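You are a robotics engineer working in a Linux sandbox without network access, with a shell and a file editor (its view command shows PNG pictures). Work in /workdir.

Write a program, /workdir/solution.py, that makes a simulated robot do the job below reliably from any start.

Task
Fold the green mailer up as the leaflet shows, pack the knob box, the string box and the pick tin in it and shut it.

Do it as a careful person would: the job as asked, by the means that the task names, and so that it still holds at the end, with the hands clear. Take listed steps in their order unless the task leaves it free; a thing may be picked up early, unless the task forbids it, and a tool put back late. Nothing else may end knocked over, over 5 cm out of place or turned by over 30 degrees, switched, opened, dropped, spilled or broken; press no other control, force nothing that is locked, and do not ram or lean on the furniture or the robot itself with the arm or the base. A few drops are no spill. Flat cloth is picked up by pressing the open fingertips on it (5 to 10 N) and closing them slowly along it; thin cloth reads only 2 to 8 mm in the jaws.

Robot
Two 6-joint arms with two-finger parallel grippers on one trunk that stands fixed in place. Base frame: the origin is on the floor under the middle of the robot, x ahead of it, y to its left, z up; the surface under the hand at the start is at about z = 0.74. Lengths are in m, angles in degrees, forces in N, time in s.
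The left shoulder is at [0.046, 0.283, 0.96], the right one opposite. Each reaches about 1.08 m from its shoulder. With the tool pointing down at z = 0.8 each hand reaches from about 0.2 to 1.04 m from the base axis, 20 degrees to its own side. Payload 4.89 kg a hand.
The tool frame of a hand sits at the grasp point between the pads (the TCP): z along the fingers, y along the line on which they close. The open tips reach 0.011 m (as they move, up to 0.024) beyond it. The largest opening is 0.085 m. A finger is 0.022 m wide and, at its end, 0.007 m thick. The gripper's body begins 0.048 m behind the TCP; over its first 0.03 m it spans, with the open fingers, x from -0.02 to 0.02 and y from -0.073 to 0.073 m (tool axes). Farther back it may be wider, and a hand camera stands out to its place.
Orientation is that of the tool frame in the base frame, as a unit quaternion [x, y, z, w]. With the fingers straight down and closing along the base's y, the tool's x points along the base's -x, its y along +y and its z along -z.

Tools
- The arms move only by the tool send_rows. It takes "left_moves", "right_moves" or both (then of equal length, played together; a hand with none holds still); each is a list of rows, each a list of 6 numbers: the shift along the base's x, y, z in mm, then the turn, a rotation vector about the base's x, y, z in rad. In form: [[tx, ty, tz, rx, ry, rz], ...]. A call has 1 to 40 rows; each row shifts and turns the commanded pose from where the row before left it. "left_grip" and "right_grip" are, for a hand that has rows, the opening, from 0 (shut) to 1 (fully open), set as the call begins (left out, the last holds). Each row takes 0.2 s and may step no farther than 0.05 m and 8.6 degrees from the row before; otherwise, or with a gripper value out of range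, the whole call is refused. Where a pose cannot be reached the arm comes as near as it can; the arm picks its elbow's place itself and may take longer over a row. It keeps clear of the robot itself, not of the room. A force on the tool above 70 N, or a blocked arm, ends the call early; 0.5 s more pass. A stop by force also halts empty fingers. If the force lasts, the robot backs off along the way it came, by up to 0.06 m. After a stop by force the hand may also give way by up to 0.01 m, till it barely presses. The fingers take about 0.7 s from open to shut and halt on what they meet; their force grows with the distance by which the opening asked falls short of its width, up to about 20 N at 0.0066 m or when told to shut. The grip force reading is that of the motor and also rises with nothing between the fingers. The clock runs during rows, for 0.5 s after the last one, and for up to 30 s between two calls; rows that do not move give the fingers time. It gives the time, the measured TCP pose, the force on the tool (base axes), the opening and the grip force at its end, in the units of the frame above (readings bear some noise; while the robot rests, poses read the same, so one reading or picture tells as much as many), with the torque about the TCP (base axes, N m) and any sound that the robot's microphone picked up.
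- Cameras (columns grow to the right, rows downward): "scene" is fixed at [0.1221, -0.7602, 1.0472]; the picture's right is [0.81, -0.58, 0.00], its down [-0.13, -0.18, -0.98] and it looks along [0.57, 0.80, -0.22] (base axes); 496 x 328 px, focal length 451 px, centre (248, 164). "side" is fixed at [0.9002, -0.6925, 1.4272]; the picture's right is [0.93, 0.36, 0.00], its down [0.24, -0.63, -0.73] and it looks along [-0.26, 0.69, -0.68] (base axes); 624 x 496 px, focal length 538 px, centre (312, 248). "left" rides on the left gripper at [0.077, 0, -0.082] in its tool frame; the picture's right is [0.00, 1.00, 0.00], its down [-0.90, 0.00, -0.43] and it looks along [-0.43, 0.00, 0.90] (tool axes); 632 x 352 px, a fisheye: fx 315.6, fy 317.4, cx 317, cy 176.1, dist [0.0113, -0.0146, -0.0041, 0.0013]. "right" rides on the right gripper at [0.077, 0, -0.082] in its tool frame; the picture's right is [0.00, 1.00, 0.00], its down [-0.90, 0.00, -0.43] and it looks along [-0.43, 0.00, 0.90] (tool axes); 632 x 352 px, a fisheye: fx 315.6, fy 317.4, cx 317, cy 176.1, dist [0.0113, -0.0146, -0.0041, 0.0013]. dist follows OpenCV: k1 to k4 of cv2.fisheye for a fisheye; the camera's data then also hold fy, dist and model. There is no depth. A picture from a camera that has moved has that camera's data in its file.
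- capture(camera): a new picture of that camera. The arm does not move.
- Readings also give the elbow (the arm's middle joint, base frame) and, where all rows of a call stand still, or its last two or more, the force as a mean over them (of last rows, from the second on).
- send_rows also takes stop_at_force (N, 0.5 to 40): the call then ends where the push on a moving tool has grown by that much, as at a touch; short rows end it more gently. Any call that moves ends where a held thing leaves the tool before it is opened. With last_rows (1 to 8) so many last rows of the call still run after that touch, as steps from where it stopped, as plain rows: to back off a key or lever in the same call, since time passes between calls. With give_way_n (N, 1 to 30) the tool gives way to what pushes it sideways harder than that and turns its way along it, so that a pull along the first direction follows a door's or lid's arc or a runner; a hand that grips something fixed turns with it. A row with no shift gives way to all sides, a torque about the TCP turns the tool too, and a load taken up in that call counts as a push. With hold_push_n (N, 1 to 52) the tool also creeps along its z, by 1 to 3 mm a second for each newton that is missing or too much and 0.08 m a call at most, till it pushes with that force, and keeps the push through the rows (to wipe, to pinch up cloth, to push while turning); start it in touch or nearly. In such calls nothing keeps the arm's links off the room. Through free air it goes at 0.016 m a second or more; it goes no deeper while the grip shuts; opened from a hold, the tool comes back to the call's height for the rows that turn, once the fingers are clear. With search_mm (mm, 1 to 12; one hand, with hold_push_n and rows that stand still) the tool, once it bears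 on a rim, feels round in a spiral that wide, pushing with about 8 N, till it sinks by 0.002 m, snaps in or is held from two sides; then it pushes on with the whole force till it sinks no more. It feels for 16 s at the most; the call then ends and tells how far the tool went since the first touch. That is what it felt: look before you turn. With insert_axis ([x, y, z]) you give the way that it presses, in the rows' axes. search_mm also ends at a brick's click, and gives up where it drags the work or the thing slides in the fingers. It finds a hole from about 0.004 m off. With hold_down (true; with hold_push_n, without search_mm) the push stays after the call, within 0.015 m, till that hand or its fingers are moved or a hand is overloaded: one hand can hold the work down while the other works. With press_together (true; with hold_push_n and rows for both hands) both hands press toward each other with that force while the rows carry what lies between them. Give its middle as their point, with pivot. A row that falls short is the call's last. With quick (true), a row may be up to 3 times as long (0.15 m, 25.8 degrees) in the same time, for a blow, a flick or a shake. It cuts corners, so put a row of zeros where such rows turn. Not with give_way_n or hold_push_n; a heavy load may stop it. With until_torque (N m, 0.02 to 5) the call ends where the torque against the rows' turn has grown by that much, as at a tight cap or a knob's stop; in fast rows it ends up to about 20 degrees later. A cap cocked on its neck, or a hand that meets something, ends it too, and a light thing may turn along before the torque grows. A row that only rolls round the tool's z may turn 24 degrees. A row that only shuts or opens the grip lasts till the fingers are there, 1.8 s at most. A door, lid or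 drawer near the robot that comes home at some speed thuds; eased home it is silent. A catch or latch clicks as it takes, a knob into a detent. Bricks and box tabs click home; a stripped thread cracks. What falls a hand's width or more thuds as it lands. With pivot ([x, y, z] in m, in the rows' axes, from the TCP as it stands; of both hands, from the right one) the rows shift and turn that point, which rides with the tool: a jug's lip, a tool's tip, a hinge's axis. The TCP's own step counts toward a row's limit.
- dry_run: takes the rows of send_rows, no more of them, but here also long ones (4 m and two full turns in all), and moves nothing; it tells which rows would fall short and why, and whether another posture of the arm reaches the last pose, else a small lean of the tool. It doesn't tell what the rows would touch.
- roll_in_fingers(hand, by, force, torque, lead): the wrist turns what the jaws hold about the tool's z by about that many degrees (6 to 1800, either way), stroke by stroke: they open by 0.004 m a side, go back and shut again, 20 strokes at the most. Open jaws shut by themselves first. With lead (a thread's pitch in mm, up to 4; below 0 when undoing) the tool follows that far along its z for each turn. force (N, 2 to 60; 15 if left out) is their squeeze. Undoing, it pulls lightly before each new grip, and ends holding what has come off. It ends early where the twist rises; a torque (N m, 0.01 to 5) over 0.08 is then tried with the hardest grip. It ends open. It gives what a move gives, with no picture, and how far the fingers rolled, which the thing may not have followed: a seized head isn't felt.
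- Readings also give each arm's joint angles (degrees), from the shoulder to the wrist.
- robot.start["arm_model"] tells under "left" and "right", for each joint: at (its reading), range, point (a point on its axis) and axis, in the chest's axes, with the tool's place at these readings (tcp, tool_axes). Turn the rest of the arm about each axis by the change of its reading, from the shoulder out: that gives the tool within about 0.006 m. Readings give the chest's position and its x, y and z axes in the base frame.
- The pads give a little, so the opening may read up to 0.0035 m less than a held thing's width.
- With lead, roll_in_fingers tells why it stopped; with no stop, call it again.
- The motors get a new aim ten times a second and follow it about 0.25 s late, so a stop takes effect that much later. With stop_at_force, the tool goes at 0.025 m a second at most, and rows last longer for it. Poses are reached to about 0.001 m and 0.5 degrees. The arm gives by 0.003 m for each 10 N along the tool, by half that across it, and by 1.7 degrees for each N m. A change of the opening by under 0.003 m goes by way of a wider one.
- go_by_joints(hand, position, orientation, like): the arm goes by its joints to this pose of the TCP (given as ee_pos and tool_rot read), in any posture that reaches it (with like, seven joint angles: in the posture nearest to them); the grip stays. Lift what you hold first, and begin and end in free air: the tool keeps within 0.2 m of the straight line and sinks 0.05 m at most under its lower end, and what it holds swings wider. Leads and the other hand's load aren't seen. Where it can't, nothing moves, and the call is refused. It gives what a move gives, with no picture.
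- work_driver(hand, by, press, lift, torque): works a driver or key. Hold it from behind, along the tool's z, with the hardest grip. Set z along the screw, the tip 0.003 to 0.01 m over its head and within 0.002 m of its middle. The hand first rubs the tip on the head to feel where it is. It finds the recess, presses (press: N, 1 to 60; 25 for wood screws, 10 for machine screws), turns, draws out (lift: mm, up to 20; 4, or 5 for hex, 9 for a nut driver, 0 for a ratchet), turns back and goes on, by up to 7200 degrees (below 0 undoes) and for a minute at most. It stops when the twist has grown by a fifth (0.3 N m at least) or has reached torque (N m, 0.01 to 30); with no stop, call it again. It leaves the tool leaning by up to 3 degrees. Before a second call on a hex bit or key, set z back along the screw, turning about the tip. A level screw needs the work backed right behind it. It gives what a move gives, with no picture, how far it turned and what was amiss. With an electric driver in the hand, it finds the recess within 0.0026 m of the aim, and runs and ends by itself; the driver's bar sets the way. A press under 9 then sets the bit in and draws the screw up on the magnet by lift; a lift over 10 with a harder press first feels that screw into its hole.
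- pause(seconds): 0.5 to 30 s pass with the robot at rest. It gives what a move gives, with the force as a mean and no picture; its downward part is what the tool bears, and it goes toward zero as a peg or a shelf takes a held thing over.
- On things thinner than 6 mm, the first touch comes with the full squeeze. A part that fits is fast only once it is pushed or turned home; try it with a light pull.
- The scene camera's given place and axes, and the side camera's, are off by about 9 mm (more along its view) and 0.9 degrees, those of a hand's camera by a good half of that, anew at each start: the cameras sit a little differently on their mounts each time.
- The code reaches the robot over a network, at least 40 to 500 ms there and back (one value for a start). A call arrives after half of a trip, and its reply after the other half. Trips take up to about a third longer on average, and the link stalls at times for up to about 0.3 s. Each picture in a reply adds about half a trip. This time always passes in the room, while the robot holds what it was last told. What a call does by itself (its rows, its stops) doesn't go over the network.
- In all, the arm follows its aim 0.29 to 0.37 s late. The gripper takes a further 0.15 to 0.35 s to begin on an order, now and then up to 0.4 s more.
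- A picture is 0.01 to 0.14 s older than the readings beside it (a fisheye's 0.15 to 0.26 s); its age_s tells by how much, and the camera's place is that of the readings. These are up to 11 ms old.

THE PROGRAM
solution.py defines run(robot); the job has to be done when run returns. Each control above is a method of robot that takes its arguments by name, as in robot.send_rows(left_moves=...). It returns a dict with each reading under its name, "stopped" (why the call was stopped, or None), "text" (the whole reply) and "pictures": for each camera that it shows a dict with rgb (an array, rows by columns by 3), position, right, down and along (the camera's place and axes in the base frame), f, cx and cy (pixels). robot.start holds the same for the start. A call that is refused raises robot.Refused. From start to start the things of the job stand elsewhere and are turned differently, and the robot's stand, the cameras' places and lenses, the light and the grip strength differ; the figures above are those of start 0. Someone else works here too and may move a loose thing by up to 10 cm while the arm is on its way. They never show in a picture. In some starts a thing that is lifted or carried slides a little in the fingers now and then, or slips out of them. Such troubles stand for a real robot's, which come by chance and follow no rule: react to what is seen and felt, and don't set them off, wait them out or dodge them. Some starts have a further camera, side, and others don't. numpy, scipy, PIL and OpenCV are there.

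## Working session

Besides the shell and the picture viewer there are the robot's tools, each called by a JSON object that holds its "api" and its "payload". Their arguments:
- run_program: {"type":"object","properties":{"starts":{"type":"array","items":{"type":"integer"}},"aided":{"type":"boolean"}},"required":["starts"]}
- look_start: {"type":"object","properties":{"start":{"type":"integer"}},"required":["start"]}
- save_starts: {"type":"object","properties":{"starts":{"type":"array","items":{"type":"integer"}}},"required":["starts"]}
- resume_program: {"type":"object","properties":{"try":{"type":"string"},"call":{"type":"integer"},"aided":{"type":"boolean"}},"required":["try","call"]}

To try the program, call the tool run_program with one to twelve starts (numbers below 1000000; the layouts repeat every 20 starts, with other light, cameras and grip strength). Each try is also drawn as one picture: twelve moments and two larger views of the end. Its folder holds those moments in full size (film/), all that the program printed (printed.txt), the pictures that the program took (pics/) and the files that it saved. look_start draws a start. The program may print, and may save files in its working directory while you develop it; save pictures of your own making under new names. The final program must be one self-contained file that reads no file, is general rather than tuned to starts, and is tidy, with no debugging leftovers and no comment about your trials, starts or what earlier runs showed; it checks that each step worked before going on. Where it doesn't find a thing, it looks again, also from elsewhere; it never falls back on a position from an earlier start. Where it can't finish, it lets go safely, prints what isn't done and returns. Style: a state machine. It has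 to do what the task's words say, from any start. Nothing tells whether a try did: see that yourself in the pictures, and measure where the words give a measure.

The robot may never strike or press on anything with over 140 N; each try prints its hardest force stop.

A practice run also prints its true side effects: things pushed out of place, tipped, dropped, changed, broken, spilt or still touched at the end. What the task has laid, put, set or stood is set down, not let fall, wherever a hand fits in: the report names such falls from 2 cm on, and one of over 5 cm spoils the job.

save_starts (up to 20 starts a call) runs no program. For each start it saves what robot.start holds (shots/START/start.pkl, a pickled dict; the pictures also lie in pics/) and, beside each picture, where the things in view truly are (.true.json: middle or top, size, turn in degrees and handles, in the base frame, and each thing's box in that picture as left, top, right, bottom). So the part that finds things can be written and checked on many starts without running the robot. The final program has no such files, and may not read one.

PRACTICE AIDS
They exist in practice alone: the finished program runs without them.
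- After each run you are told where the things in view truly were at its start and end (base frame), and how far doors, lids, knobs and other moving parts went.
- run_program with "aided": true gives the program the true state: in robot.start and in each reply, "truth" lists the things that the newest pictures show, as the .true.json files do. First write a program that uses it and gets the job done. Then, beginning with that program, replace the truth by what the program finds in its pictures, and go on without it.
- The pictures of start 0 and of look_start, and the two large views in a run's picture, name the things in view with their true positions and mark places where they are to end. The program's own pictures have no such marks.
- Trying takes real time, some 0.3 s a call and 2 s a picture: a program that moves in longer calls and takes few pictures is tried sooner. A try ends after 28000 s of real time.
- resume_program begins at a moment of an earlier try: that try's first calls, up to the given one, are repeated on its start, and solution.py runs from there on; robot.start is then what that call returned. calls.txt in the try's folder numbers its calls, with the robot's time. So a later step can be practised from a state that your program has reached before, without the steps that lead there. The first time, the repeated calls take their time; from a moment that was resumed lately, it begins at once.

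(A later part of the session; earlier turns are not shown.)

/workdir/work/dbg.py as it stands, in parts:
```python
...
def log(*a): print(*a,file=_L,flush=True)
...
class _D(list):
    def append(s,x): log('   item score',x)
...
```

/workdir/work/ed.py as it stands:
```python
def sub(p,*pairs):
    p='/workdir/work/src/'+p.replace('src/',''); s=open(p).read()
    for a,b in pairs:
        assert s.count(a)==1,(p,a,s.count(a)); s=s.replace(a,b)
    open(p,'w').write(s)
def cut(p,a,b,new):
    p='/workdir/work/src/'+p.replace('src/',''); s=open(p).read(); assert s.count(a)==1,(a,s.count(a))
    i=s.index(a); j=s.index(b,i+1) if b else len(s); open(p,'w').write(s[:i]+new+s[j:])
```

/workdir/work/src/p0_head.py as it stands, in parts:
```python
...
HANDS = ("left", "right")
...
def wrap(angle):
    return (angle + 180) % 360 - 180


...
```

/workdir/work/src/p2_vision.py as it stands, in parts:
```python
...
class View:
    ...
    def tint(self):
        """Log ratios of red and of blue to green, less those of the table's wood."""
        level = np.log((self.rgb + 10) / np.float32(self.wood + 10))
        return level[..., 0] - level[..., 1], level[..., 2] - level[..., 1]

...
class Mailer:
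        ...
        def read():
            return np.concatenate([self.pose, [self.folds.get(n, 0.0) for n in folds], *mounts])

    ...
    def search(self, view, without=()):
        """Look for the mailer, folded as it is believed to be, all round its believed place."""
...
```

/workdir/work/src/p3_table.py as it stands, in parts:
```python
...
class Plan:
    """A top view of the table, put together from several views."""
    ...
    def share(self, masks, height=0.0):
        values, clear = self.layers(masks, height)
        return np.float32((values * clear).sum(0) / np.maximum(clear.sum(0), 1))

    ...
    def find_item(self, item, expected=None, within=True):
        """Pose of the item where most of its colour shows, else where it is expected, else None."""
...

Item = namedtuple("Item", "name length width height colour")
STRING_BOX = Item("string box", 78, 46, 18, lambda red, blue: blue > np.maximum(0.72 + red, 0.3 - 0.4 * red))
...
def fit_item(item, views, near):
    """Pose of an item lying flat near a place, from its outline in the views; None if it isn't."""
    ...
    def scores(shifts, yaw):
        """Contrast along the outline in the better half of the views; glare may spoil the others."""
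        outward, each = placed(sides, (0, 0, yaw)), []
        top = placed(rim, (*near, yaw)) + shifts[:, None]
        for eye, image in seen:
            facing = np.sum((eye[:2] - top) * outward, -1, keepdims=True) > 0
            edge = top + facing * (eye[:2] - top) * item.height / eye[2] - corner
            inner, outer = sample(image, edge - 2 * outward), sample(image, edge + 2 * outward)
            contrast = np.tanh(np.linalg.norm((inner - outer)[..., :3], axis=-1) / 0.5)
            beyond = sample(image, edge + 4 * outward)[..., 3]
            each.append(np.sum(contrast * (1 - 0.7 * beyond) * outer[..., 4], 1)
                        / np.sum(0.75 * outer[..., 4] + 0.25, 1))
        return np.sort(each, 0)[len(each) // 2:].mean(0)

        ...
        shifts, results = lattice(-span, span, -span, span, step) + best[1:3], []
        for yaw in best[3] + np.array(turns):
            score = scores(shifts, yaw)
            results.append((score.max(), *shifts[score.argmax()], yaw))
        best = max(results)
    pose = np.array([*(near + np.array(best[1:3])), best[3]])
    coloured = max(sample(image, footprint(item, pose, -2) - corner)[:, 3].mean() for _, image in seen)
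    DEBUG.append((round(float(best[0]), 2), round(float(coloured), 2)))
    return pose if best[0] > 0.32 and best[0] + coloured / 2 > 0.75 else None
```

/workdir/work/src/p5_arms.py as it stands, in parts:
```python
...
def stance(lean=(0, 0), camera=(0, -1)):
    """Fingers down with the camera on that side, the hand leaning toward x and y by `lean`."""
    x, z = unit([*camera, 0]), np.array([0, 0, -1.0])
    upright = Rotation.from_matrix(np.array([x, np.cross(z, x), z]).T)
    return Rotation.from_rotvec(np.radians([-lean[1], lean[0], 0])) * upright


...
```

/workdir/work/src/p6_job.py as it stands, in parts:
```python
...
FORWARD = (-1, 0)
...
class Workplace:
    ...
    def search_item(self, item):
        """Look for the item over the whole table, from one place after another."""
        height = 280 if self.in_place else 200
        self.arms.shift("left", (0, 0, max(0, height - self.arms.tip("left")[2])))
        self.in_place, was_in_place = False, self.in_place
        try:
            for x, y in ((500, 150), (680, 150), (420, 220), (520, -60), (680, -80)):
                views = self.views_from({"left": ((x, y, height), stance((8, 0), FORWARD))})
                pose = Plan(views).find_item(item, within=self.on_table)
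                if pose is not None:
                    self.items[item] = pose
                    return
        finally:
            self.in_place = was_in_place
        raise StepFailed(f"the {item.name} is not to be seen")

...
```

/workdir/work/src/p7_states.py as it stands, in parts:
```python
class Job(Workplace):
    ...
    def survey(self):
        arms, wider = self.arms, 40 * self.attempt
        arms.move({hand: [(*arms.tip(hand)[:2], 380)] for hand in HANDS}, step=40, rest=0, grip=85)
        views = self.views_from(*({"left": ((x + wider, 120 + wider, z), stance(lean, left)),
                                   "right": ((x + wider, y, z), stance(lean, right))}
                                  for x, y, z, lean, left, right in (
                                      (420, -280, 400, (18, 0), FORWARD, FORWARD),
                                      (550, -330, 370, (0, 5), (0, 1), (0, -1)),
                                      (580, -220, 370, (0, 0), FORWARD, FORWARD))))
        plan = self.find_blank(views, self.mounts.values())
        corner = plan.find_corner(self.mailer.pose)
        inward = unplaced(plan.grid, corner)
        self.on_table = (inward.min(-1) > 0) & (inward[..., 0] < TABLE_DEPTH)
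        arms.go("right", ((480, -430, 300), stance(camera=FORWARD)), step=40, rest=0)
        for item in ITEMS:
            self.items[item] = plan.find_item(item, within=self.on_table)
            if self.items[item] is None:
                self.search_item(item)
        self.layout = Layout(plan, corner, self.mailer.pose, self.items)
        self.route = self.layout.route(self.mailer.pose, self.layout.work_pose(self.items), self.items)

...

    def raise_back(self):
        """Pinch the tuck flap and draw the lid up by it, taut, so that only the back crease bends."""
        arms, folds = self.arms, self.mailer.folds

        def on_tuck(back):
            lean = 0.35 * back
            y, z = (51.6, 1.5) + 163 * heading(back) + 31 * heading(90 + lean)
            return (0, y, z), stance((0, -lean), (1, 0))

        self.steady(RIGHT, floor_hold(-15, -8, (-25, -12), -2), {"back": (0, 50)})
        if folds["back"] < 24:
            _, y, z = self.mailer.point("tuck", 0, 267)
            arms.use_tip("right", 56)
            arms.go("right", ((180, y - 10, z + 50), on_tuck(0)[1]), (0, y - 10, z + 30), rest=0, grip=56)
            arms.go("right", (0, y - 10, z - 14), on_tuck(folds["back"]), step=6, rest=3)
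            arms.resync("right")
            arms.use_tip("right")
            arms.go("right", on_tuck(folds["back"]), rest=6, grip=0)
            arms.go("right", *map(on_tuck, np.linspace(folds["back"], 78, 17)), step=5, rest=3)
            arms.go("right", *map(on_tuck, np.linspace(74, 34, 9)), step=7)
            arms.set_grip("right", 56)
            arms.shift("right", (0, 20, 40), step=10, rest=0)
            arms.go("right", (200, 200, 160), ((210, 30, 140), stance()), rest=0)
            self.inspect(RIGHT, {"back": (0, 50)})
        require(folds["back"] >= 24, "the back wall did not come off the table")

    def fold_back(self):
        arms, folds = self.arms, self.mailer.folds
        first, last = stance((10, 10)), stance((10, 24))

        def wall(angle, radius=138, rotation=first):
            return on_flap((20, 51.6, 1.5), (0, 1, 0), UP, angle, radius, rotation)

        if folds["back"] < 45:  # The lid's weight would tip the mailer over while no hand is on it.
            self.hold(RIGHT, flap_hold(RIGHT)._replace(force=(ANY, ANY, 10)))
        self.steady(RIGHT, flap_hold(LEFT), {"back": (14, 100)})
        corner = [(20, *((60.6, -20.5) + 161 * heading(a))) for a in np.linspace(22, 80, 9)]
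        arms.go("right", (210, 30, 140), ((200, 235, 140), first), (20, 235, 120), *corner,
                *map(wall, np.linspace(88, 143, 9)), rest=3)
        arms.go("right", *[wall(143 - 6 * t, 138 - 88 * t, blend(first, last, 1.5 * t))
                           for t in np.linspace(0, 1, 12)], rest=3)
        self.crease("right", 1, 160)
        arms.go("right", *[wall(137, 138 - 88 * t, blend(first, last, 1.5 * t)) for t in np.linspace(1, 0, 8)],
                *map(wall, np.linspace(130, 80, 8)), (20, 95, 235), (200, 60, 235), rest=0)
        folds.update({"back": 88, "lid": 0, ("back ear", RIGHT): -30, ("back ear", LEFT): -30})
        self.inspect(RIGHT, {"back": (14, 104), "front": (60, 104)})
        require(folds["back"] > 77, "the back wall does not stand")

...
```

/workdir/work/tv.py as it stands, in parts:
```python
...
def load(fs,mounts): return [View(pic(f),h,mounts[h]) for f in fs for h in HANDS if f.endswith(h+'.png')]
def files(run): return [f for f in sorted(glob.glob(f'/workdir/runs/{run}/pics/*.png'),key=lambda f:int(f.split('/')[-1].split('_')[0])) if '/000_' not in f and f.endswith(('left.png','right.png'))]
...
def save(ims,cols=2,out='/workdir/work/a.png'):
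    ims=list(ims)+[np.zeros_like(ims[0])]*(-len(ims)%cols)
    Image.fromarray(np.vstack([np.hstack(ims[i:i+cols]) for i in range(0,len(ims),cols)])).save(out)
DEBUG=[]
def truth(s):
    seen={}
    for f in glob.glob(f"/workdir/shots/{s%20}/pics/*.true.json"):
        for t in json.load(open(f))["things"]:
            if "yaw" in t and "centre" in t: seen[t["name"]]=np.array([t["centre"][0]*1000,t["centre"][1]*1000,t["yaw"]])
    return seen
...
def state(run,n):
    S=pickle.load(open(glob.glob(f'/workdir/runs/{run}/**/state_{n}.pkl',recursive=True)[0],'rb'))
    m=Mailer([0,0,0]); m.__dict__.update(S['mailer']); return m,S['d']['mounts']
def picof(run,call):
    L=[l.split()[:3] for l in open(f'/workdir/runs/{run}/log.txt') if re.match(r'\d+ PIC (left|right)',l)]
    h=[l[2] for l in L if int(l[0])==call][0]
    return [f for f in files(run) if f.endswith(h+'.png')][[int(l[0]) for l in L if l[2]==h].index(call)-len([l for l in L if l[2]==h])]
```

```bash
cd /workdir/work; cut -c1-200 ../runs/047_start202/log.txt | grep -v PIC | head -36; for s in 204 210; do awk '/raise the back/{p=1} p' ../runs/047_start$s/log.txt | grep -v "/press\|steady/hold" | sed 's/raise_back/rb/; s/fold_back/fb/' | cut -c1-170; done; cat > t1.py <<'E'
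from tv import *
fs=files('047_start202')
V=load(fs[6:11],{h:np.zeros(6) for h in HANDS})
save([v.rgb.clip(0,255).astype(np.uint8) for v in V]); print([v.wood for v in V])
E
python t1.py
```

```text
== 0 0s find the mailer and the parts 0
1 survey1121 L[531.  172.2 381.1] F[0.  1.3 0.6] w85.0 R[ 521.5 -205.6  378.6] F[ 1.1 -0.2  0.1] w85.3
2 survey1122/views_from L[419.1 120.2 401.8] F[-0.7 -0.3  0.1] w85.0 R[ 421.5 -280.4  399.3] F[-0.9 -0.3  0.1] w85.3
5 survey1122/views_from L[548.3 118.4 369.9] F[ 0.1 -0.2 -0.1] w85.0 R[ 549.  -329.7  370.1] F[ 0.1 -0.3  0.2] w85.3
8 survey1122/views_from L[578.9 119.9 369.8] F[0.1 0.  0.1] w85.0 R[ 580.3 -220.8  369.3] F[ 0.   0.2 -0.2] w85.3
11 survey1132  R[ 477.9 -429.3  298.5] F[-0.1  0.3  0. ] w85.3
   item score (0.68, 0.66)
   item score (0.35, 0.24)
   item score (0.38, 0.22)
   item score (0.31, 0.08)
12 survey1136/search_item L[578.9 120.  369.8] F[ 0.2 -0.2  0.3] w85.0 
13 survey1136/search_item/views_from L[500.8 154.1 198.1] F[ 0.1  0.3 -0.8] w85.0 
15 survey1136/search_item/views_from L[681.1 147.9 199.4] F[ 0.8 -0.2  0.1] w85.0 
   item score (0.51, 0.45)
   item score (0.65, 0.02)
   item score (0.43, 0.06)
17 survey1136/search_item/views_from L[420.6 217.5 201.2] F[-0.6 -0.  -0.4] w85.0 
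   item score (0.32, 0.18)
19 survey1136/search_item/views_from L[521.  -59.8 198.5] F[ 0.2 -0.7  0.2] w85.0 
21 survey1136/search_item/views_from L[679.4 -78.6 199.7] F[0.3 0.1 0.5] w85.0 
   item score (0.55, 0.14)
   item score (0.62, 0.2)
!! FAIL the pick tin is not to be seen
23 back_off996 L[679.9 -79.3 199.6] F[0.1 0.1 0.4] w85.0 
24 back_off996  R[ 478.9 -429.6  299.5] F[ 0.2  0.2 -0.1] w85.3
== 24 33s find the mailer and the parts 1
25 survey1121 L[680.5 -79.2 356.7] F[-0.8  0.4 -0.6] w85.0 R[ 479.6 -431.3  381.6] F[-0.4  0.4  0.8] w85.3
!! FAIL the left hand did not get where it was sent
26 back_off996 L[680.3 -78.9 356.4] F[ 0.  -0.1 -0. ] w85.0 
27 back_off996  R[ 479.3 -430.4  381.5] F[-0.3  0.1 -0. ] w85.3
== 27 37s find the mailer and the parts 2
28 survey1121 L[679.4 -78.3 360.7] F[-0.4 -0.6  0.7] w85.0 R[ 479.1 -428.9  379.3] F[-0.3  1.   0.4] w85.3
!! FAIL the left hand did not get where it was sent
29 back_off996 L[679.3 -78.3 360.6] F[ 0.  -0.1  0. ] w85.0 
30 back_off996  R[ 479.8 -429.6  379.4] F[ 0.2 -0.2 -0.1] w85.3
== 130 240s raise the back wall 0
142 PIC right
  SEE 142 r [0.83, 0.88, 0.89] [-1.  -0.4  0.1] B=-0(-0)
143 rb1328 (lF[-1.  -4.3 37.1]) R[  3.5 241.1  67.4] F[ 0.4 -0.   0.5] w56.8
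144 rb1329 (lF[-0.6 -3.8 37.6]) R[  1.  213.   31.7] F[-0.2  2.8  2. ] w57.7
145 rb1332 (lF[-0.9 -3.6 37.5]) R[  0.1 212.7  31.8] F[ 1.3 -1.5  3.7] w3.4
146 rb1333 (lF[-0.9 -2.6 37. ]) R[  0.3 112.2 172.9] F[-1.8 -1.1 -6.3] w2.9
147 rb1333 (lF[-0.6 -3.2 37.6]) R[  0.3  70.7 185.6] F[ 0.1 -0.2 -7.5] w2.9
148 rb1334 (lF[-0.3 -2.4 37.6]) R[ -0.1 178.5 122.8] F[-1.5 -4.6 -3.2] w2.8
149 rb1335/set_grip (lF[-0.6 -2.3 37.6]) R[  0.1 178.  122.9] F[-0.  -0.2 -0.3] w56.2
150 rb1336 (lF[-1.4 -2.2 37.9]) R[  0.5 200.9 161.2] F[-0.1 -0.4  0.2] w56.2
151 rb1337 (lF[ 0.3 -1.6 36.1]) R[211.1  30.6 138.9] F[ 0.2 -0.   0. ] w56.2
152 rb1338/inspect/settle (lF[ 0.6 -1.4 37.2]) R[190.1 -31.7 124.9] F[ 0.1 -0.3  0.2] w0.2
153 PIC right B=32.7
  SEE 153 r [0.89, 0.89, 0.91] [-0.7 -0.7  0. ] B=34(33)
== 153 298s fold up the back wall 0
154 fb1349/hold (lF[ 0.7 -1.9 37.3]) R[149.9  -0.3  16.8] F[-0.1  0.3 -0.5] w85.3
155 fb1349/hold/settle (lF[ 0.7 -1.6 36.6]) R[150.8   1.2   7.6] F[-0.5 -0.4  5.5] w85.8
166 fb1350/steady/inspect/release (lF[-1.1 -1.1 35.4]) R[204.2 -11.2  70.4] F[ 0.  -0.2  0.3] w85.0
167 fb1350/steady/inspect/settle (lF[-0.9 -1.1 35.2]) R[190.1 -27.5 123.1] F[-0.2 -0.4  0.2] w0.0
168 PIC right lT=1.9
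  SEE 168 r [0.87, 0.88, 0.91] [-0.9 -1.3  0. ] lFE=-28(-30) B=34
169 fb1352 (lF[-1.  -1.3 34.9]) R[ 20.6 -52.6  90.7] F[0.1 1.5 0.6] w0.0
170 fb1354 (lF[-1.1 -1.4 34.8]) R[20.2 22.2 39.5] F[0.7 0.9 2. ] w0.0
171 fb1356/crease (lF[-0.9 -1.3 35.1]) R[20.7 20.9 35.5] F[-0.9  1.3  4.1] w0.0
172 fb1356/crease (lF[-0.9 -0.8 34.8]) R[20.2 18.4 30.4] F[ 0.5  1.9 11. ] w0.0
173 fb1356/crease (lF[-1.  -0.7 34.5]) R[20.4 16.4 27. ] F[ 0.5  1.9 17.8] w0.0
174 fb1356/crease (lF[-0.8 -1.  34.7]) R[20.3 14.8 24. ] F[ 1.5  3.8 25. ] w0.0
175 fb1356/crease (lF[-1.  -1.  34.3]) R[20.3 12.2 19.9] F[ 0.2  4.7 29.6] w0.0
176 fb1356/crease (lF[-1.  -1.3 34.2]) R[20.1 11.4 17.8] F[ 1.7  7.  29.1] w0.0
177 fb1357 (lF[-2.4 -0.3 34.2]) R[197.2  62.  235.7] F[ 0.2  0.2 -0.6] w0.0
178 fb1360/inspect/settle (lF[-1.  -1.7 34.8]) R[192.2 -30.4 124.2] F[ 0.1 -0.4 -0. ] w0.0
179 PIC right lBE=-30.9 B=93.7
  SEE 179 r [0.94, 0.93, 0.77] [-0.8 -0.5  0.2] F=77 lFE=-25(-30) B=93(94)
== 179 361s fold in the right ears 0
== 133 236s raise the back wall 0
145 PIC right
  SEE 145 r [0.89, 0.89, 0.86] [ 1.8 -0.3  0. ] B=-0(-0)
146 rb1328 (lF[ 2.2 -1.5 38.6]) R[ -1.  239.7  68.2] F[-0.7 -0.1 -0.5] w56.2
147 rb1329 (lF[ 1.  -1.9 39.1]) R[ -1.2 214.2  32.2] F[-0.   2.5  2. ] w56.7
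148 rb1332 (lF[ 0.9 -1.6 38.9]) R[  1.1 213.2  32.6] F[ 0.4 -1.2  3.3] w3.1
149 rb1333 (lF[-0.9 -1.6 38.1]) R[  2.1 112.3 173.6] F[ 3.  -0.9 -5.6] w3.1
150 rb1333 (lF[ 0.1 -1.3 39.2]) R[  2.1  69.6 186.1] F[ 6.   0.9 -4.1] w3.1
151 rb1334 (lF[-0.4 -0.7 38.8]) R[  0.6 178.3 122.6] F[-0.8  0.3  0.6] w3.1
152 rb1335/set_grip (lF[-0.2 -1.  38.9]) R[  0.7 178.8 121.4] F[0.1 0.1 0.1] w55.9
153 rb1336 (lF[ 0.1  0.2 39.5]) R[  0.1 198.6 162.5] F[ 1.   0.3 -0.1] w55.9
154 rb1337 (lF[-0.2  0.4 38.6]) R[211.1  28.7 139.5] F[ 0.1 -0.3  0.1] w55.9
155 rb1338/inspect/settle (lF[-0.1 -0.6 39.2]) R[190.7 -29.4 125.6] F[-0.1 -0.2  0.1] w0.1
156 PIC right green mailer[  0.9   0.8 741.    1.    0. ] B=32.5
  SEE 156 r [0.89, 0.89, 0.92] [1.1 0.5 0.8] B=33(32)
== 156 294s fold up the back wall 0
157 fb1349/hold (lF[-0.1 -0.4 39.2]) R[147.9  -1.1  15.4] F[ 0.1  0.  -0.3] w85.3
158 fb1349/hold/settle (lF[ 0.3 -0.4 38.7]) R[150.    0.7   7.7] F[-1.9 -1.4  7.2] w85.6
168 fb1350/steady/inspect/release (lF[ 1.3 -0.6 34.2]) R[206.7  -8.7  70.3] F[ 0.1 -0.3  0.4] w85.0
169 fb1350/steady/inspect/settle (lF[ 1.  -0.6 33.9]) R[189.9 -30.9 124.4] F[ 0.  -0.   0.1] w0.1
170 PIC right
  SEE 170 r [0.86, 0.89, 0.9] [1.1 0.  0.8] B=33
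171 fb1352 (lF[-1.1 -1.9 34.4]) R[ 19.9 -53.7  91.1] F[0.1 1.5 0.5] w0.1
172 fb1354 (lF[-0.7 -2.  34.3]) R[19.2 19.3 40.6] F[-0.1  0.6  2.2] w0.1
173 fb1356/crease (lF[-0.4 -2.  34.4]) R[19.5 16.2 36.3] F[-0.6  1.2  8. ] w0.1
174 fb1356/crease (lF[-0.5 -2.  34.2]) R[19.7 14.8 32. ] F[ 0.7  1.2 12.4] w0.1
175 fb1356/crease (lF[-0.6 -1.8 34.2]) R[19.6 12.5 28.6] F[ 2.9  1.9 18.6] w0.1
176 fb1356/crease (lF[-0.2 -1.4 33.9]) R[19.5 10.7 25.1] F[ 0.6  3.8 26. ] w0.1
177 fb1356/crease (lF[-0.  -1.6 33.8]) R[19.7  8.4 20.7] F[-3.   4.  29.6] w0.1
178 fb1357 (lF[-1.2 -1.1 34.7]) R[200.   59.6 234.9] F[-0.2 -1.1 -0.1] w0.1
179 fb1360/inspect/settle (lF[-0.8 -1.9 34. ]) R[190.  -32.  125.7] F[ 0.1  0.1 -0.1] w0.1
180 PIC right lBE=-26.2
  SEE 180 r [0.92, 0.92, 0.9] [0.8 2.  0.7] F=78 lFE=-29(-32) B=92 lBE=-30(-26)
== 180 353s fold in the right ears 0
[array([192.3, 173.5, 127.4], dtype=float32), array([175.5, 156.4, 115.4], dtype=float32), array([176.3, 156.2, 116.3], dtype=float32), array([211.8, 176.4, 115.7], dtype=float32), array([224.1, 184.3, 118.9], dtype=float32)]
```

View /workdir/work/a.png

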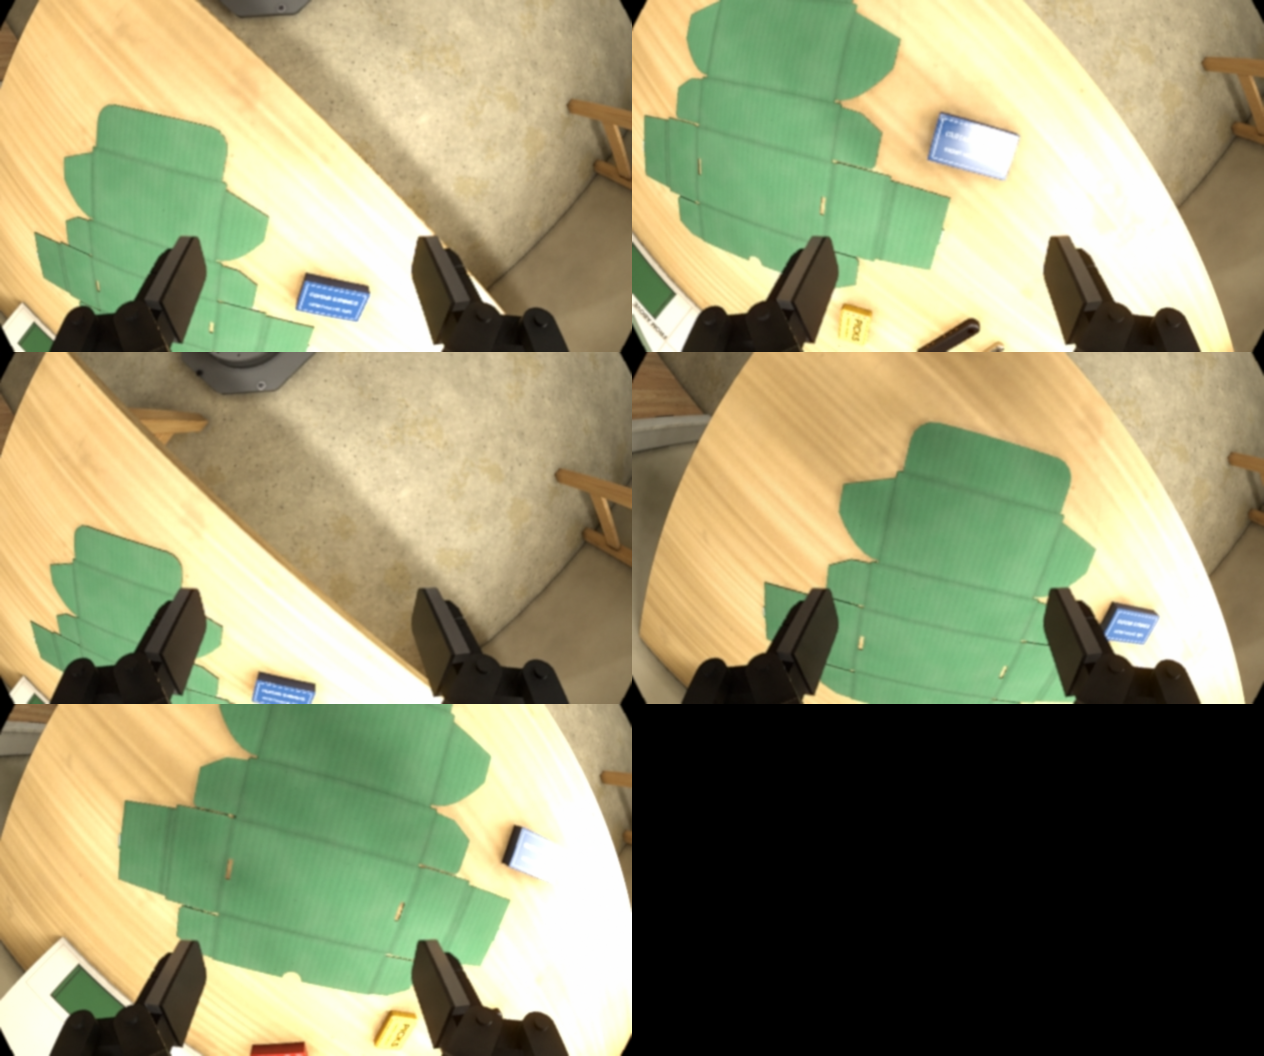

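```bash
cd /workdir/work; cp src/p3_table.py old_p3.py; cat > e1.py <<'E'
from ed import *
cut('p3_table.py','Item = namedtuple','ITEMS = ','''# `colour` tells an item's pixels by their tint; `contrast` rates a step in log RGB from around it onto it.
Item = namedtuple("Item", "name length width height colour contrast",
                  defaults=[lambda step: 2 * np.linalg.norm(step, axis=-1)])
STRING_BOX = Item("string box", 78, 46, 18, lambda red, blue: blue > np.maximum(0.72 + red, 0.3 - 0.4 * red))
PICK_TIN = Item("pick tin", 60, 40, 17, lambda red, blue: (blue < -0.22) & (abs(red + 0.05) < 0.17),
                lambda step: np.maximum(step @ (1, 3, -4.5), 0))
KNOB_BOX = Item("knob box", 74, 44, 22, lambda red, blue: (red > 0.2) & (blue > 0.15 - 0.4 * red))
''')
sub('p3_table.py',('np.tanh(np.linalg.norm((inner - outer)[..., :3], axis=-1) / 0.5)','np.tanh(item.contrast((inner - outer)[..., :3]))'))
E
python e1.py; cat > t2.py <<'E'
from tv import *
Z={h:np.zeros(6) for h in HANDS}
sets=pickle.load(open('sets.pkl','rb')); sets[1202]=files('044_start202')[6:12]; sets[2202]=files('044_start202')[12:18]
for k in range(5): sets[3202+1000*k]=files('047_start202')[6+k:7+k]
item=PICK_TIN; out=[]
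for s,fs in sets.items():
    T=truth(s); V=load(fs,Z); P=Plan(V)
    colour = P.share([item.colour(*view.tint()) for view in V], item.height * 0.8)
    spot = ndimage.gaussian_filter(colour, 4) - 1.5 * ndimage.gaussian_filter(colour, 12); o=[]
    for _ in range(3):
        _, best, _, (c, r) = cv2.minMaxLoc(spot)
        if best>0.04:
            DEBUG.clear(); fit_item(item,V,P.grid[r,c]); tr=np.linalg.norm(P.grid[r,c]-T[item.name][:2])
            if DEBUG: o.append(('*' if tr<27 else '~' if tr<60 else '')+f'{DEBUG[0][0]*100:.0f}/{DEBUG[0][1]*100:.0f}')
        cv2.circle(spot,(c,r),10,0,-1)
    out.append(f'{s}: '+' '.join(o))
print(' | '.join(out))
E
cat > t3.py <<'E'
from tv import *
import tv
O=dict(vars(tv)); exec(open('old_p3.py').read(),O); O['DEBUG']=[]
out=[]
for d in sorted(glob.glob('/workdir/runs/04[134]_*')):
    run=d.split('/')[-1]; L=open(d+'/log.txt').read().split('\n'); on=False; tr=None
    for i,l in enumerate(L):
        if l.startswith('=='): on='pack the pick' in l; n=l.split()[1]
        m=re.search(r'pick tin\[([^\]]*)\]',l)
        if on and 'PIC left' in l and 'item score' in L[i+1]:
            M,mo=state(run,n); V=load([picof(run,int(l.split()[0]))],mo); DEBUG.clear(); O['DEBUG'].clear()
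            a=Plan(V).find_item(PICK_TIN); b=O['Plan'](V).find_item(O['PICK_TIN'])
            out.append(f"{run[-3:]} {O['DEBUG'][-1][0]}>{DEBUG[-1][0]} "+(f'{np.linalg.norm((a-b)[:2]):.1f},{wrap(2*(a-b)[2])/2:.0f}' if a is not None and b is not None else f'{a is None},{b is None}'))
print(' | '.join(out))
E
python t2.py & python t3.py > t3.txt; wait; cat t3.txt
```

```text
100: *79/85 ~36/64 22/13 | 102: *75/90 21/17 ~32/48 | 103: *70/91 ~36/61 30/4 | 109: *70/98 ~35/77 ~35/66 | 112: *72/94 ~31/75 ~31/67 | 114: *70/97 ~36/78 31/15 | 101: *72/96 30/17 27/20 | 104: *73/95 20/7 19/7 | 106: *74/96 ~27/68 | 107: *81/97 ~36/73 ~37/67 | 110: *70/96 ~50/93 ~43/94 | 111: *77/97 ~33/79 27/18 | 105: *83/96 ~32/71 41/6 | 108: *65/80 ~40/62 30/23 | 113: *73/97 | 115: *45/88 19/14 ~31/70 | 116: *57/75 | 117: *73/95 ~41/95 27/6 | 118: *70/96 26/12 ~37/64 | 119: *77/95 30/4 16/8 | 201: *68/92 22/20 ~32/73 | 202: 45/49 *52/28 *52/26 | 203: *68/99 ~36/75 24/14 | 204: *73/91 30/19 ~37/71 | 205: *81/98 ~30/73 | 206: *84/95 17/63 22/29 | 209: *61/91 ~30/89 ~36/51 | 210: *63/98 31/7 33/12 | 211: *75/97 ~33/78 31/6 | 215: *69/99 29/7 ~27/72 | 216: *54/87 ~41/67 | 217: *79/99 ~38/81 ~38/78 | 1202: *55/32 50/31 17/60 | 2202: *49/35 *49/33 26/25 | 3202:  | 4202: *60/46 ~36/51 50/2 | 5202: 33/12 | 6202:  | 7202: *55/19 *69/18
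101 0.78>0.79 1.2,0 | 101 0.97>0.98 0.7,-1 | 101 0.95>0.98 1.4,-1 | 102 0.74>0.85 1.0,0 | 102 0.83>0.82 1.6,0 | 102 0.92>0.9 4.1,0 | 103 0.7>0.85 2.3,-3 | 103 0.9>0.94 0.2,0 | 103 0.9>0.93 1.0,0 | 104 0.73>0.83 1.6,1 | 104 0.97>0.97 0.2,0 | 104 0.92>0.95 0.7,-1 | 109 0.75>0.84 1.6,-1 | 109 0.94>0.97 0.0,0 | 109 0.94>0.96 1.4,-1 | 110 0.69>0.87 0.9,1 | 110 0.98>0.98 1.0,1 | 110 0.83>0.83 1.4,2 | 111 0.76>0.81 1.8,-1 | 111 0.94>0.97 1.0,1 | 111 0.93>0.96 0.7,1 | 100 0.75>0.88 2.4,-5 | 100 0.85>0.85 0.2,4 | 100 0.96>0.97 1.7,-2 | 102 0.76>0.87 1.6,0 | 102 0.83>0.81 1.4,1 | 102 0.89>0.85 0.0,-1 | 105 0.69>0.81 2.3,-4 | 105 0.88>0.91 0.0,0 | 105 0.92>0.92 1.0,-1 | 105 0.93>0.94 1.4,-1 | 106 0.72>0.85 1.6,-3 | 106 0.88>0.91 1.4,-1 | 106 0.93>0.98 0.7,1 | 107 0.77>0.87 1.6,1 | 107 0.87>0.9 0.7,-1 | 107 0.92>0.96 1.7,-1 | 108 0.71>0.89 1.0,0 | 108 0.78>0.77 0.7,-5 | 108 0.89>0.93 0.9,-1 | 112 0.71>0.73 2.9,-1 | 112 0.89>0.92 0.0,0 | 112 0.95>0.97 1.0,0 | 113 0.78>0.88 0.0,-1 | 113 0.88>0.88 0.7,3 | 113 0.95>0.96 1.4,0 | 114 0.8>0.88 1.4,-1 | 114 0.8>0.82 0.0,0 | 114 0.93>0.96 1.7,-1 | 117 0.74>0.88 2.2,2 | 117 0.88>0.92 1.0,3 | 117 0.88>0.9 1.2,-1 | 118 0.7>0.76 1.8,0 | 118 0.89>0.91 1.0,1 | 118 0.91>0.96 1.6,-2 | 119 0.8>0.87 1.2,0 | 119 0.85>0.89 1.0,-1 | 119 0.96>0.97 2.2,1 | 201 0.65>0.87 2.9,-1 | 201 0.99>0.99 1.0,0 | 201 0.97>0.96 0.2,-2 | 203 0.64>0.86 0.7,2 | 203 0.97>0.97 0.7,0 | 203 0.87>0.89 0.7,1 | 209 0.74>0.84 1.6,-3 | 209 0.92>0.97 0.0,1 | 209 0.92>0.97 1.2,-1 | 211 0.78>0.78 2.8,1 | 211 0.97>0.97 0.7,0 | 211 0.95>0.97 1.0,0 | 216 0.65>0.84 0.0,1 | 216 0.9>0.97 0.7,-1 | 216 0.88>0.96 1.6,0 | 217 0.71>0.86 2.9,0 | 217 0.68>0.76 1.4,0 | 217 0.71>0.88 2.8,0 | 217 0.97>0.94 0.7,1 | 217 0.95>0.96 1.6,-1
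```

```bash
cd /workdir/work; cat > e1.py <<'E'
from ed import *
sub('p3_table.py',('best[0] > 0.32','best[0] > 0.4'))
sub('p7_states.py',('[:2], 380)]','[:2], 300)]'))
sub('p6_job.py',('((x, y, height), stance((8, 0), FORWARD))','((x, y, height), stance((-5, 0), FORWARD))'),
('((500, 150), (680, 150), (420, 220), (520, -60), (680, -80))','((500, 150), (690, 120), (420, 220), (690, -80), (500, -60))'))
E
python e1.py; python mk.py --fails 6; cp -r src bak/src_048
```

```text
(no output)
```

{"api": "run_program", "payload": {"starts": [202,205,500,504,506,507,508,510,512,513,515,518], "aided": true}}

```text
start 202: the program ran to its end; ended at 1188 s after 566 calls; force stops 0; side effects: none; picture: runs/048_start202/film.png
truly, at the start (base frame, m): green mailer middle [0.721, -0.076, 0.741], turned 75.0 degrees; knob box middle [0.962, -0.126, 0.751], turned -82.0 degrees; green mailer inside top [0.717, -0.074, 0.743], turned 75.0 degrees; string box middle [0.679, 0.175, 0.749], turned 74.0 degrees; pick tin middle [0.913, 0.027, 0.748], turned -16.0 degrees; green mailer right lid wing middle [0.592, 0.072, 0.741], turned to 0.0 degrees (shut 90.0, open 0.0); green mailer right back ear middle [0.673, 0.059, 0.741], turned to 0.0 degrees (shut 90.0, open 0.0); green mailer tuck flap middle [0.49, -0.014, 0.741], turned to -0.0 degrees (shut 90.0, open 0.0); green mailer left lid wing middle [0.536, -0.139, 0.741], turned to 0.0 degrees (shut 90.0, open 0.0); green mailer left back ear middle [0.613, -0.168, 0.741], turned to 0.0 degrees (shut 90.0, open 0.0); green mailer lid middle [0.564, -0.033, 0.741], turned to -0.0 degrees (shut 90.0, open 0.0); green mailer left wall top middle [0.679, -0.233, 0.741], turned to -0.0 degrees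 (shut 90.0, open 0.0); green mailer left inner wall middle [0.67, -0.265, 0.741], turned to -0.0 degrees (shut 90.0, open 0.0); green mailer left outer wall middle [0.687, -0.2, 0.741], turned to -0.0 degrees (shut 90.0, open 0.0); green mailer right inner wall middle [0.772, 0.114, 0.741], turned to -0.0 degrees (shut 90.0, open 0.0); green mailer right wall top middle [0.763, 0.082, 0.741], turned to -0.0 degrees (shut 90.0, open 0.0)
truly, at the end (base frame, m): green mailer middle [0.512, -0.136, 0.741], turned -84.0 degrees; knob box middle [0.862, -0.071, 0.751], turned -82.0 degrees; green mailer inside top [0.516, -0.136, 0.743], turned -84.0 degrees; string box middle [0.679, 0.175, 0.749], turned 74.0 degrees; pick tin middle [0.913, 0.027, 0.748], turned -16.0 degrees; green mailer left lid wing middle [0.556, -0.022, 0.852], turned to 0.0 degrees (shut 90.0, open 0.0); green mailer right lid wing middle [0.577, -0.24, 0.852], turned to 0.4 degrees (shut 90.0, open 0.0); green mailer left wall top middle [0.502, -0.042, 0.803], turned to 88.8 degrees (shut 90.0, open 0.0); green mailer right wall top middle [0.521, -0.231, 0.802], turned to 94.8 degrees (shut 90.0, open 0.0); green mailer left front ear middle [0.473, -0.045, 0.771], turned to 89.4 degrees (shut 90.0, open 0.0); green mailer left outer wall middle [0.502, -0.038, 0.772], turned to 89.5 degrees (shut 90.0, open 0.0); green mailer left inner wall middle [0.503, -0.045, 0.773], turned to 90.6 degrees (shut 90.0, open 0.0); green mailer right front ear middle [0.492, -0.234, 0.771], turned to 89.4 degrees (shut 90.0, open 0.0); green mailer right outer wall middle [0.521, -0.234, 0.772], turned to 89.6 degrees (shut 90.0, open 0.0); green mailer right inner wall middle [0.521, -0.227, 0.772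], turned to 84.5 degrees (shut 90.0, open 0.0); green mailer left back ear middle [0.532, -0.039, 0.771], turned to 89.4 degrees (shut 90.0, open 0.0)
truly, parts that move: green mailer right lid wing turns from 90 (shut) to 0 (open) degrees: 0 at the start, -0.1 to 0.5 on the way, 0.4 at the end; green mailer right back ear turns from 90 (shut) to 0 (open) degrees: 0 at the start, -65 to 164.2 on the way, 89.4 at the end; green mailer tuck flap turns from 90 (shut) to 0 (open) degrees: -0 at the start, -0 to 88.2 on the way, 42.9 at the end; green mailer left lid wing turns from 90 (shut) to 0 (open) degrees: 0 at the start, -0.1 to 0.4 on the way, 0 at the end; green mailer left back ear turns from 90 (shut) to 0 (open) degrees: 0 at the start, -65 to 164.7 on the way, 89.4 at the end; green mailer lid turns from 90 (shut) to 0 (open) degrees: -0 at the start, -13.6 to 9.5 on the way, -1.3 at the end; green mailer left wall top turns from 90 (shut) to 0 (open) degrees: -0 at the start, -0.2 to 98.8 on the way, 88.8 at the end; green mailer left inner wall turns from 90 (shut) to 0 (open) degrees: -0 at the start, -0 to 110.1 on the way, 90.6 at the end
Could not pack the string box: the string box is not where it was seen.
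Could not pack the string box: the string box is not where it was seen.
Could not pack the string box: the string box is not where it was seen.
Could not pack the string box: the string box is not where it was seen.
Could not pack the string box: the string box is not where it was seen.
Could not pack the string box: the string box is not where it was seen.
undone ['pack the string box']

start 205: the program ran to its end; ended at 1144 s after 503 calls; force stops 2, the hardest at 70 N; side effects: none; picture: runs/048_start205/film.png
truly, at the start (base frame, m): green mailer middle [0.509, -0.044, 0.741], turned -144.0 degrees; knob box middle [0.568, 0.183, 0.751], turned -51.0 degrees; green mailer inside top [0.512, -0.047, 0.743], turned -144.0 degrees; string box middle [0.419, 0.13, 0.749], turned -63.0 degrees; pick tin middle [0.777, 0.044, 0.748], turned 73.0 degrees; green mailer tuck flap middle [0.651, -0.236, 0.741], turned to -0.0 degrees (shut 90.0, open 0.0); green mailer lid middle [0.606, -0.174, 0.741], turned to -0.0 degrees (shut 90.0, open 0.0); green mailer left lid wing middle [0.694, -0.11, 0.741], turned to 0.0 degrees (shut 90.0, open 0.0); thumbwheel middle [0.69, 0.26, 0.765], turned -90.0 degrees; green mailer right lid wing middle [0.517, -0.239, 0.741], turned to 0.0 degrees (shut 90.0, open 0.0); leaflet middle [0.917, -0.162, 0.888], turned -99.0 degrees; green mailer back wall middle [0.558, -0.11, 0.741], turned to -0.0 degrees (shut 90.0, open 0.0); tailpiece middle [0.56, 0.27, 0.746], turned -93.0 degrees; thumbwheel middle [0.73, 0.26, 0.765], turned -90.0 degrees; dome knob middle [0.66, 0.333, 0.749], turned -90.0 degrees; green mailer left back ear middle [0.652, -0.039, 0.741], turned to 0.0 degrees (shut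 90.0, open 0.0)
truly, at the end (base frame, m): green mailer middle [0.475, -0.112, 0.741], turned -88.0 degrees; knob box middle [0.48, -0.108, 0.754], turned 2.0 degrees; green mailer inside top [0.479, -0.112, 0.743], turned -88.0 degrees; string box middle [0.476, -0.16, 0.752], turned -2.0 degrees; pick tin middle [0.476, -0.065, 0.751], turned 1.0 degrees; green mailer right wall top middle [0.478, -0.207, 0.802], turned to 91.0 degrees (shut 90.0, open 0.0); green mailer left wall top middle [0.471, -0.017, 0.803], turned to 88.5 degrees (shut 90.0, open 0.0); green mailer right front ear middle [0.449, -0.208, 0.771], turned to 89.4 degrees (shut 90.0, open 0.0); green mailer right outer wall middle [0.478, -0.21, 0.772], turned to 89.5 degrees (shut 90.0, open 0.0); green mailer left front ear middle [0.442, -0.018, 0.771], turned to 89.6 degrees (shut 90.0, open 0.0); green mailer left outer wall middle [0.471, -0.013, 0.772], turned to 89.6 degrees (shut 90.0, open 0.0); green mailer right lid wing middle [0.479, -0.198, 0.778], turned to 91.6 degrees (shut 90.0, open 0.0); green mailer right inner wall middle [0.478, -0.203, 0.773], turned to 88.3 degrees (shut 90.0, open 0.0); green mailer left inner wall middle [0.471, -0.021, 0.773], turned to 90.8 degrees (shut 90.0, open 0.0); green mailer left lid wing middle [0.473, -0.026, 0.778], turned to 92.8 degrees (shut 90.0, open 0.0); green mailer right back ear middle [0.506, -0.206, 0.77], turned to 89.5 degrees (shut 90.0, open 0.0)
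truly, parts that move: green mailer tuck flap turns from 90 (shut) to 0 (open) degrees: -0 at the start, -0 to 118.4 on the way, 88.4 at the end; green mailer lid turns from 90 (shut) to 0 (open) degrees: -0 at the start, -10.5 to 91.4 on the way, 91.2 at the end; green mailer left lid wing turns from 90 (shut) to 0 (open) degrees: 0 at the start, 0 to 164.5 on the way, 92.8 at the end; green mailer right lid wing turns from 90 (shut) to 0 (open) degrees: 0 at the start, -0.1 to 164 on the way, 91.6 at the end; green mailer back wall turns from 90 (shut) to 0 (open) degrees: -0 at the start, -0 to 157.3 on the way, 91.2 at the end; green mailer left back ear turns from 90 (shut) to 0 (open) degrees: 0 at the start, -59 to 170.5 on the way, 89.7 at the end; green mailer right back ear turns from 90 (shut) to 0 (open) degrees: 0 at the start, -59 to 168.3 on the way, 89.5 at the end; green mailer front wall turns from 90 (shut) to 0 (open) degrees: 0 at the start, 0 to 157.4 on the way, 89.1 at the end
undone []

start 500: the program ran to its end; ended at 1034 s after 496 calls; force stops 0; side effects: none; picture: runs/048_start500/film.png
truly, at the start (base frame, m): green mailer middle [0.695, -0.131, 0.741], turned 134.0 degrees; knob box middle [0.563, 0.144, 0.751], turned 85.0 degrees; green mailer inside top [0.692, -0.134, 0.743], turned 134.0 degrees; string box middle [0.674, 0.119, 0.749], turned 151.0 degrees; pick tin middle [0.766, 0.03, 0.748], turned 64.0 degrees; green mailer lid middle [0.578, -0.244, 0.741], turned to -0.0 degrees (shut 90.0, open 0.0); green mailer back wall middle [0.636, -0.188, 0.741], turned to -0.0 degrees (shut 90.0, open 0.0); green mailer right lid wing middle [0.502, -0.165, 0.741], turned to 0.0 degrees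 (shut 90.0, open 0.0); green mailer tuck flap middle [0.523, -0.297, 0.741], turned to -0.0 degrees (shut 90.0, open 0.0); green mailer right back ear middle [0.555, -0.102, 0.741], turned to 0.0 degrees (shut 90.0, open 0.0); tailpiece middle [0.66, 0.22, 0.746], turned -93.0 degrees; green mailer left lid wing middle [0.654, -0.322, 0.741], turned to 0.0 degrees (shut 90.0, open 0.0); green mailer right inner wall middle [0.559, 0.01, 0.741], turned to -0.0 degrees (shut 90.0, open 0.0); green mailer left back ear middle [0.718, -0.271, 0.741], turned to 0.0 degrees (shut 90.0, open 0.0); saddle bridge middle [0.66, 0.283, 0.747], turned -87.0 degrees; green mailer right wall top middle [0.582, -0.014, 0.741], turned to -0.0 degrees (shut 90.0, open 0.0)
truly, at the end (base frame, m): green mailer middle [0.495, -0.203, 0.741], turned -86.0 degrees; knob box middle [0.499, -0.198, 0.754], turned -176.0 degrees; green mailer inside top [0.499, -0.203, 0.743], turned -86.0 degrees; string box middle [0.504, -0.247, 0.752], turned -179.0 degrees; pick tin middle [0.5, -0.155, 0.751], turned 5.0 degrees; green mailer right wall top middle [0.501, -0.298, 0.802], turned to 91.2 degrees (shut 90.0, open 0.0); green mailer left wall top middle [0.489, -0.108, 0.803], turned to 87.0 degrees (shut 90.0, open 0.0); green mailer right front ear middle [0.472, -0.3, 0.771], turned to 89.4 degrees (shut 90.0, open 0.0); green mailer right outer wall middle [0.502, -0.302, 0.772], turned to 89.5 degrees (shut 90.0, open 0.0); green mailer left front ear middle [0.46, -0.11, 0.771], turned to 89.4 degrees (shut 90.0, open 0.0); green mailer left outer wall middle [0.489, -0.105, 0.772], turned to 89.5 degrees (shut 90.0, open 0.0); green mailer right lid wing middle [0.502, -0.289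, 0.778], turned to 92.6 degrees (shut 90.0, open 0.0); green mailer right inner wall middle [0.501, -0.295, 0.773], turned to 88.2 degrees (shut 90.0, open 0.0); green mailer left lid wing middle [0.491, -0.117, 0.778], turned to 91.0 degrees (shut 90.0, open 0.0); green mailer left inner wall middle [0.49, -0.112, 0.773], turned to 92.3 degrees (shut 90.0, open 0.0); green mailer right back ear middle [0.53, -0.297, 0.77], turned to 89.5 degrees (shut 90.0, open 0.0)
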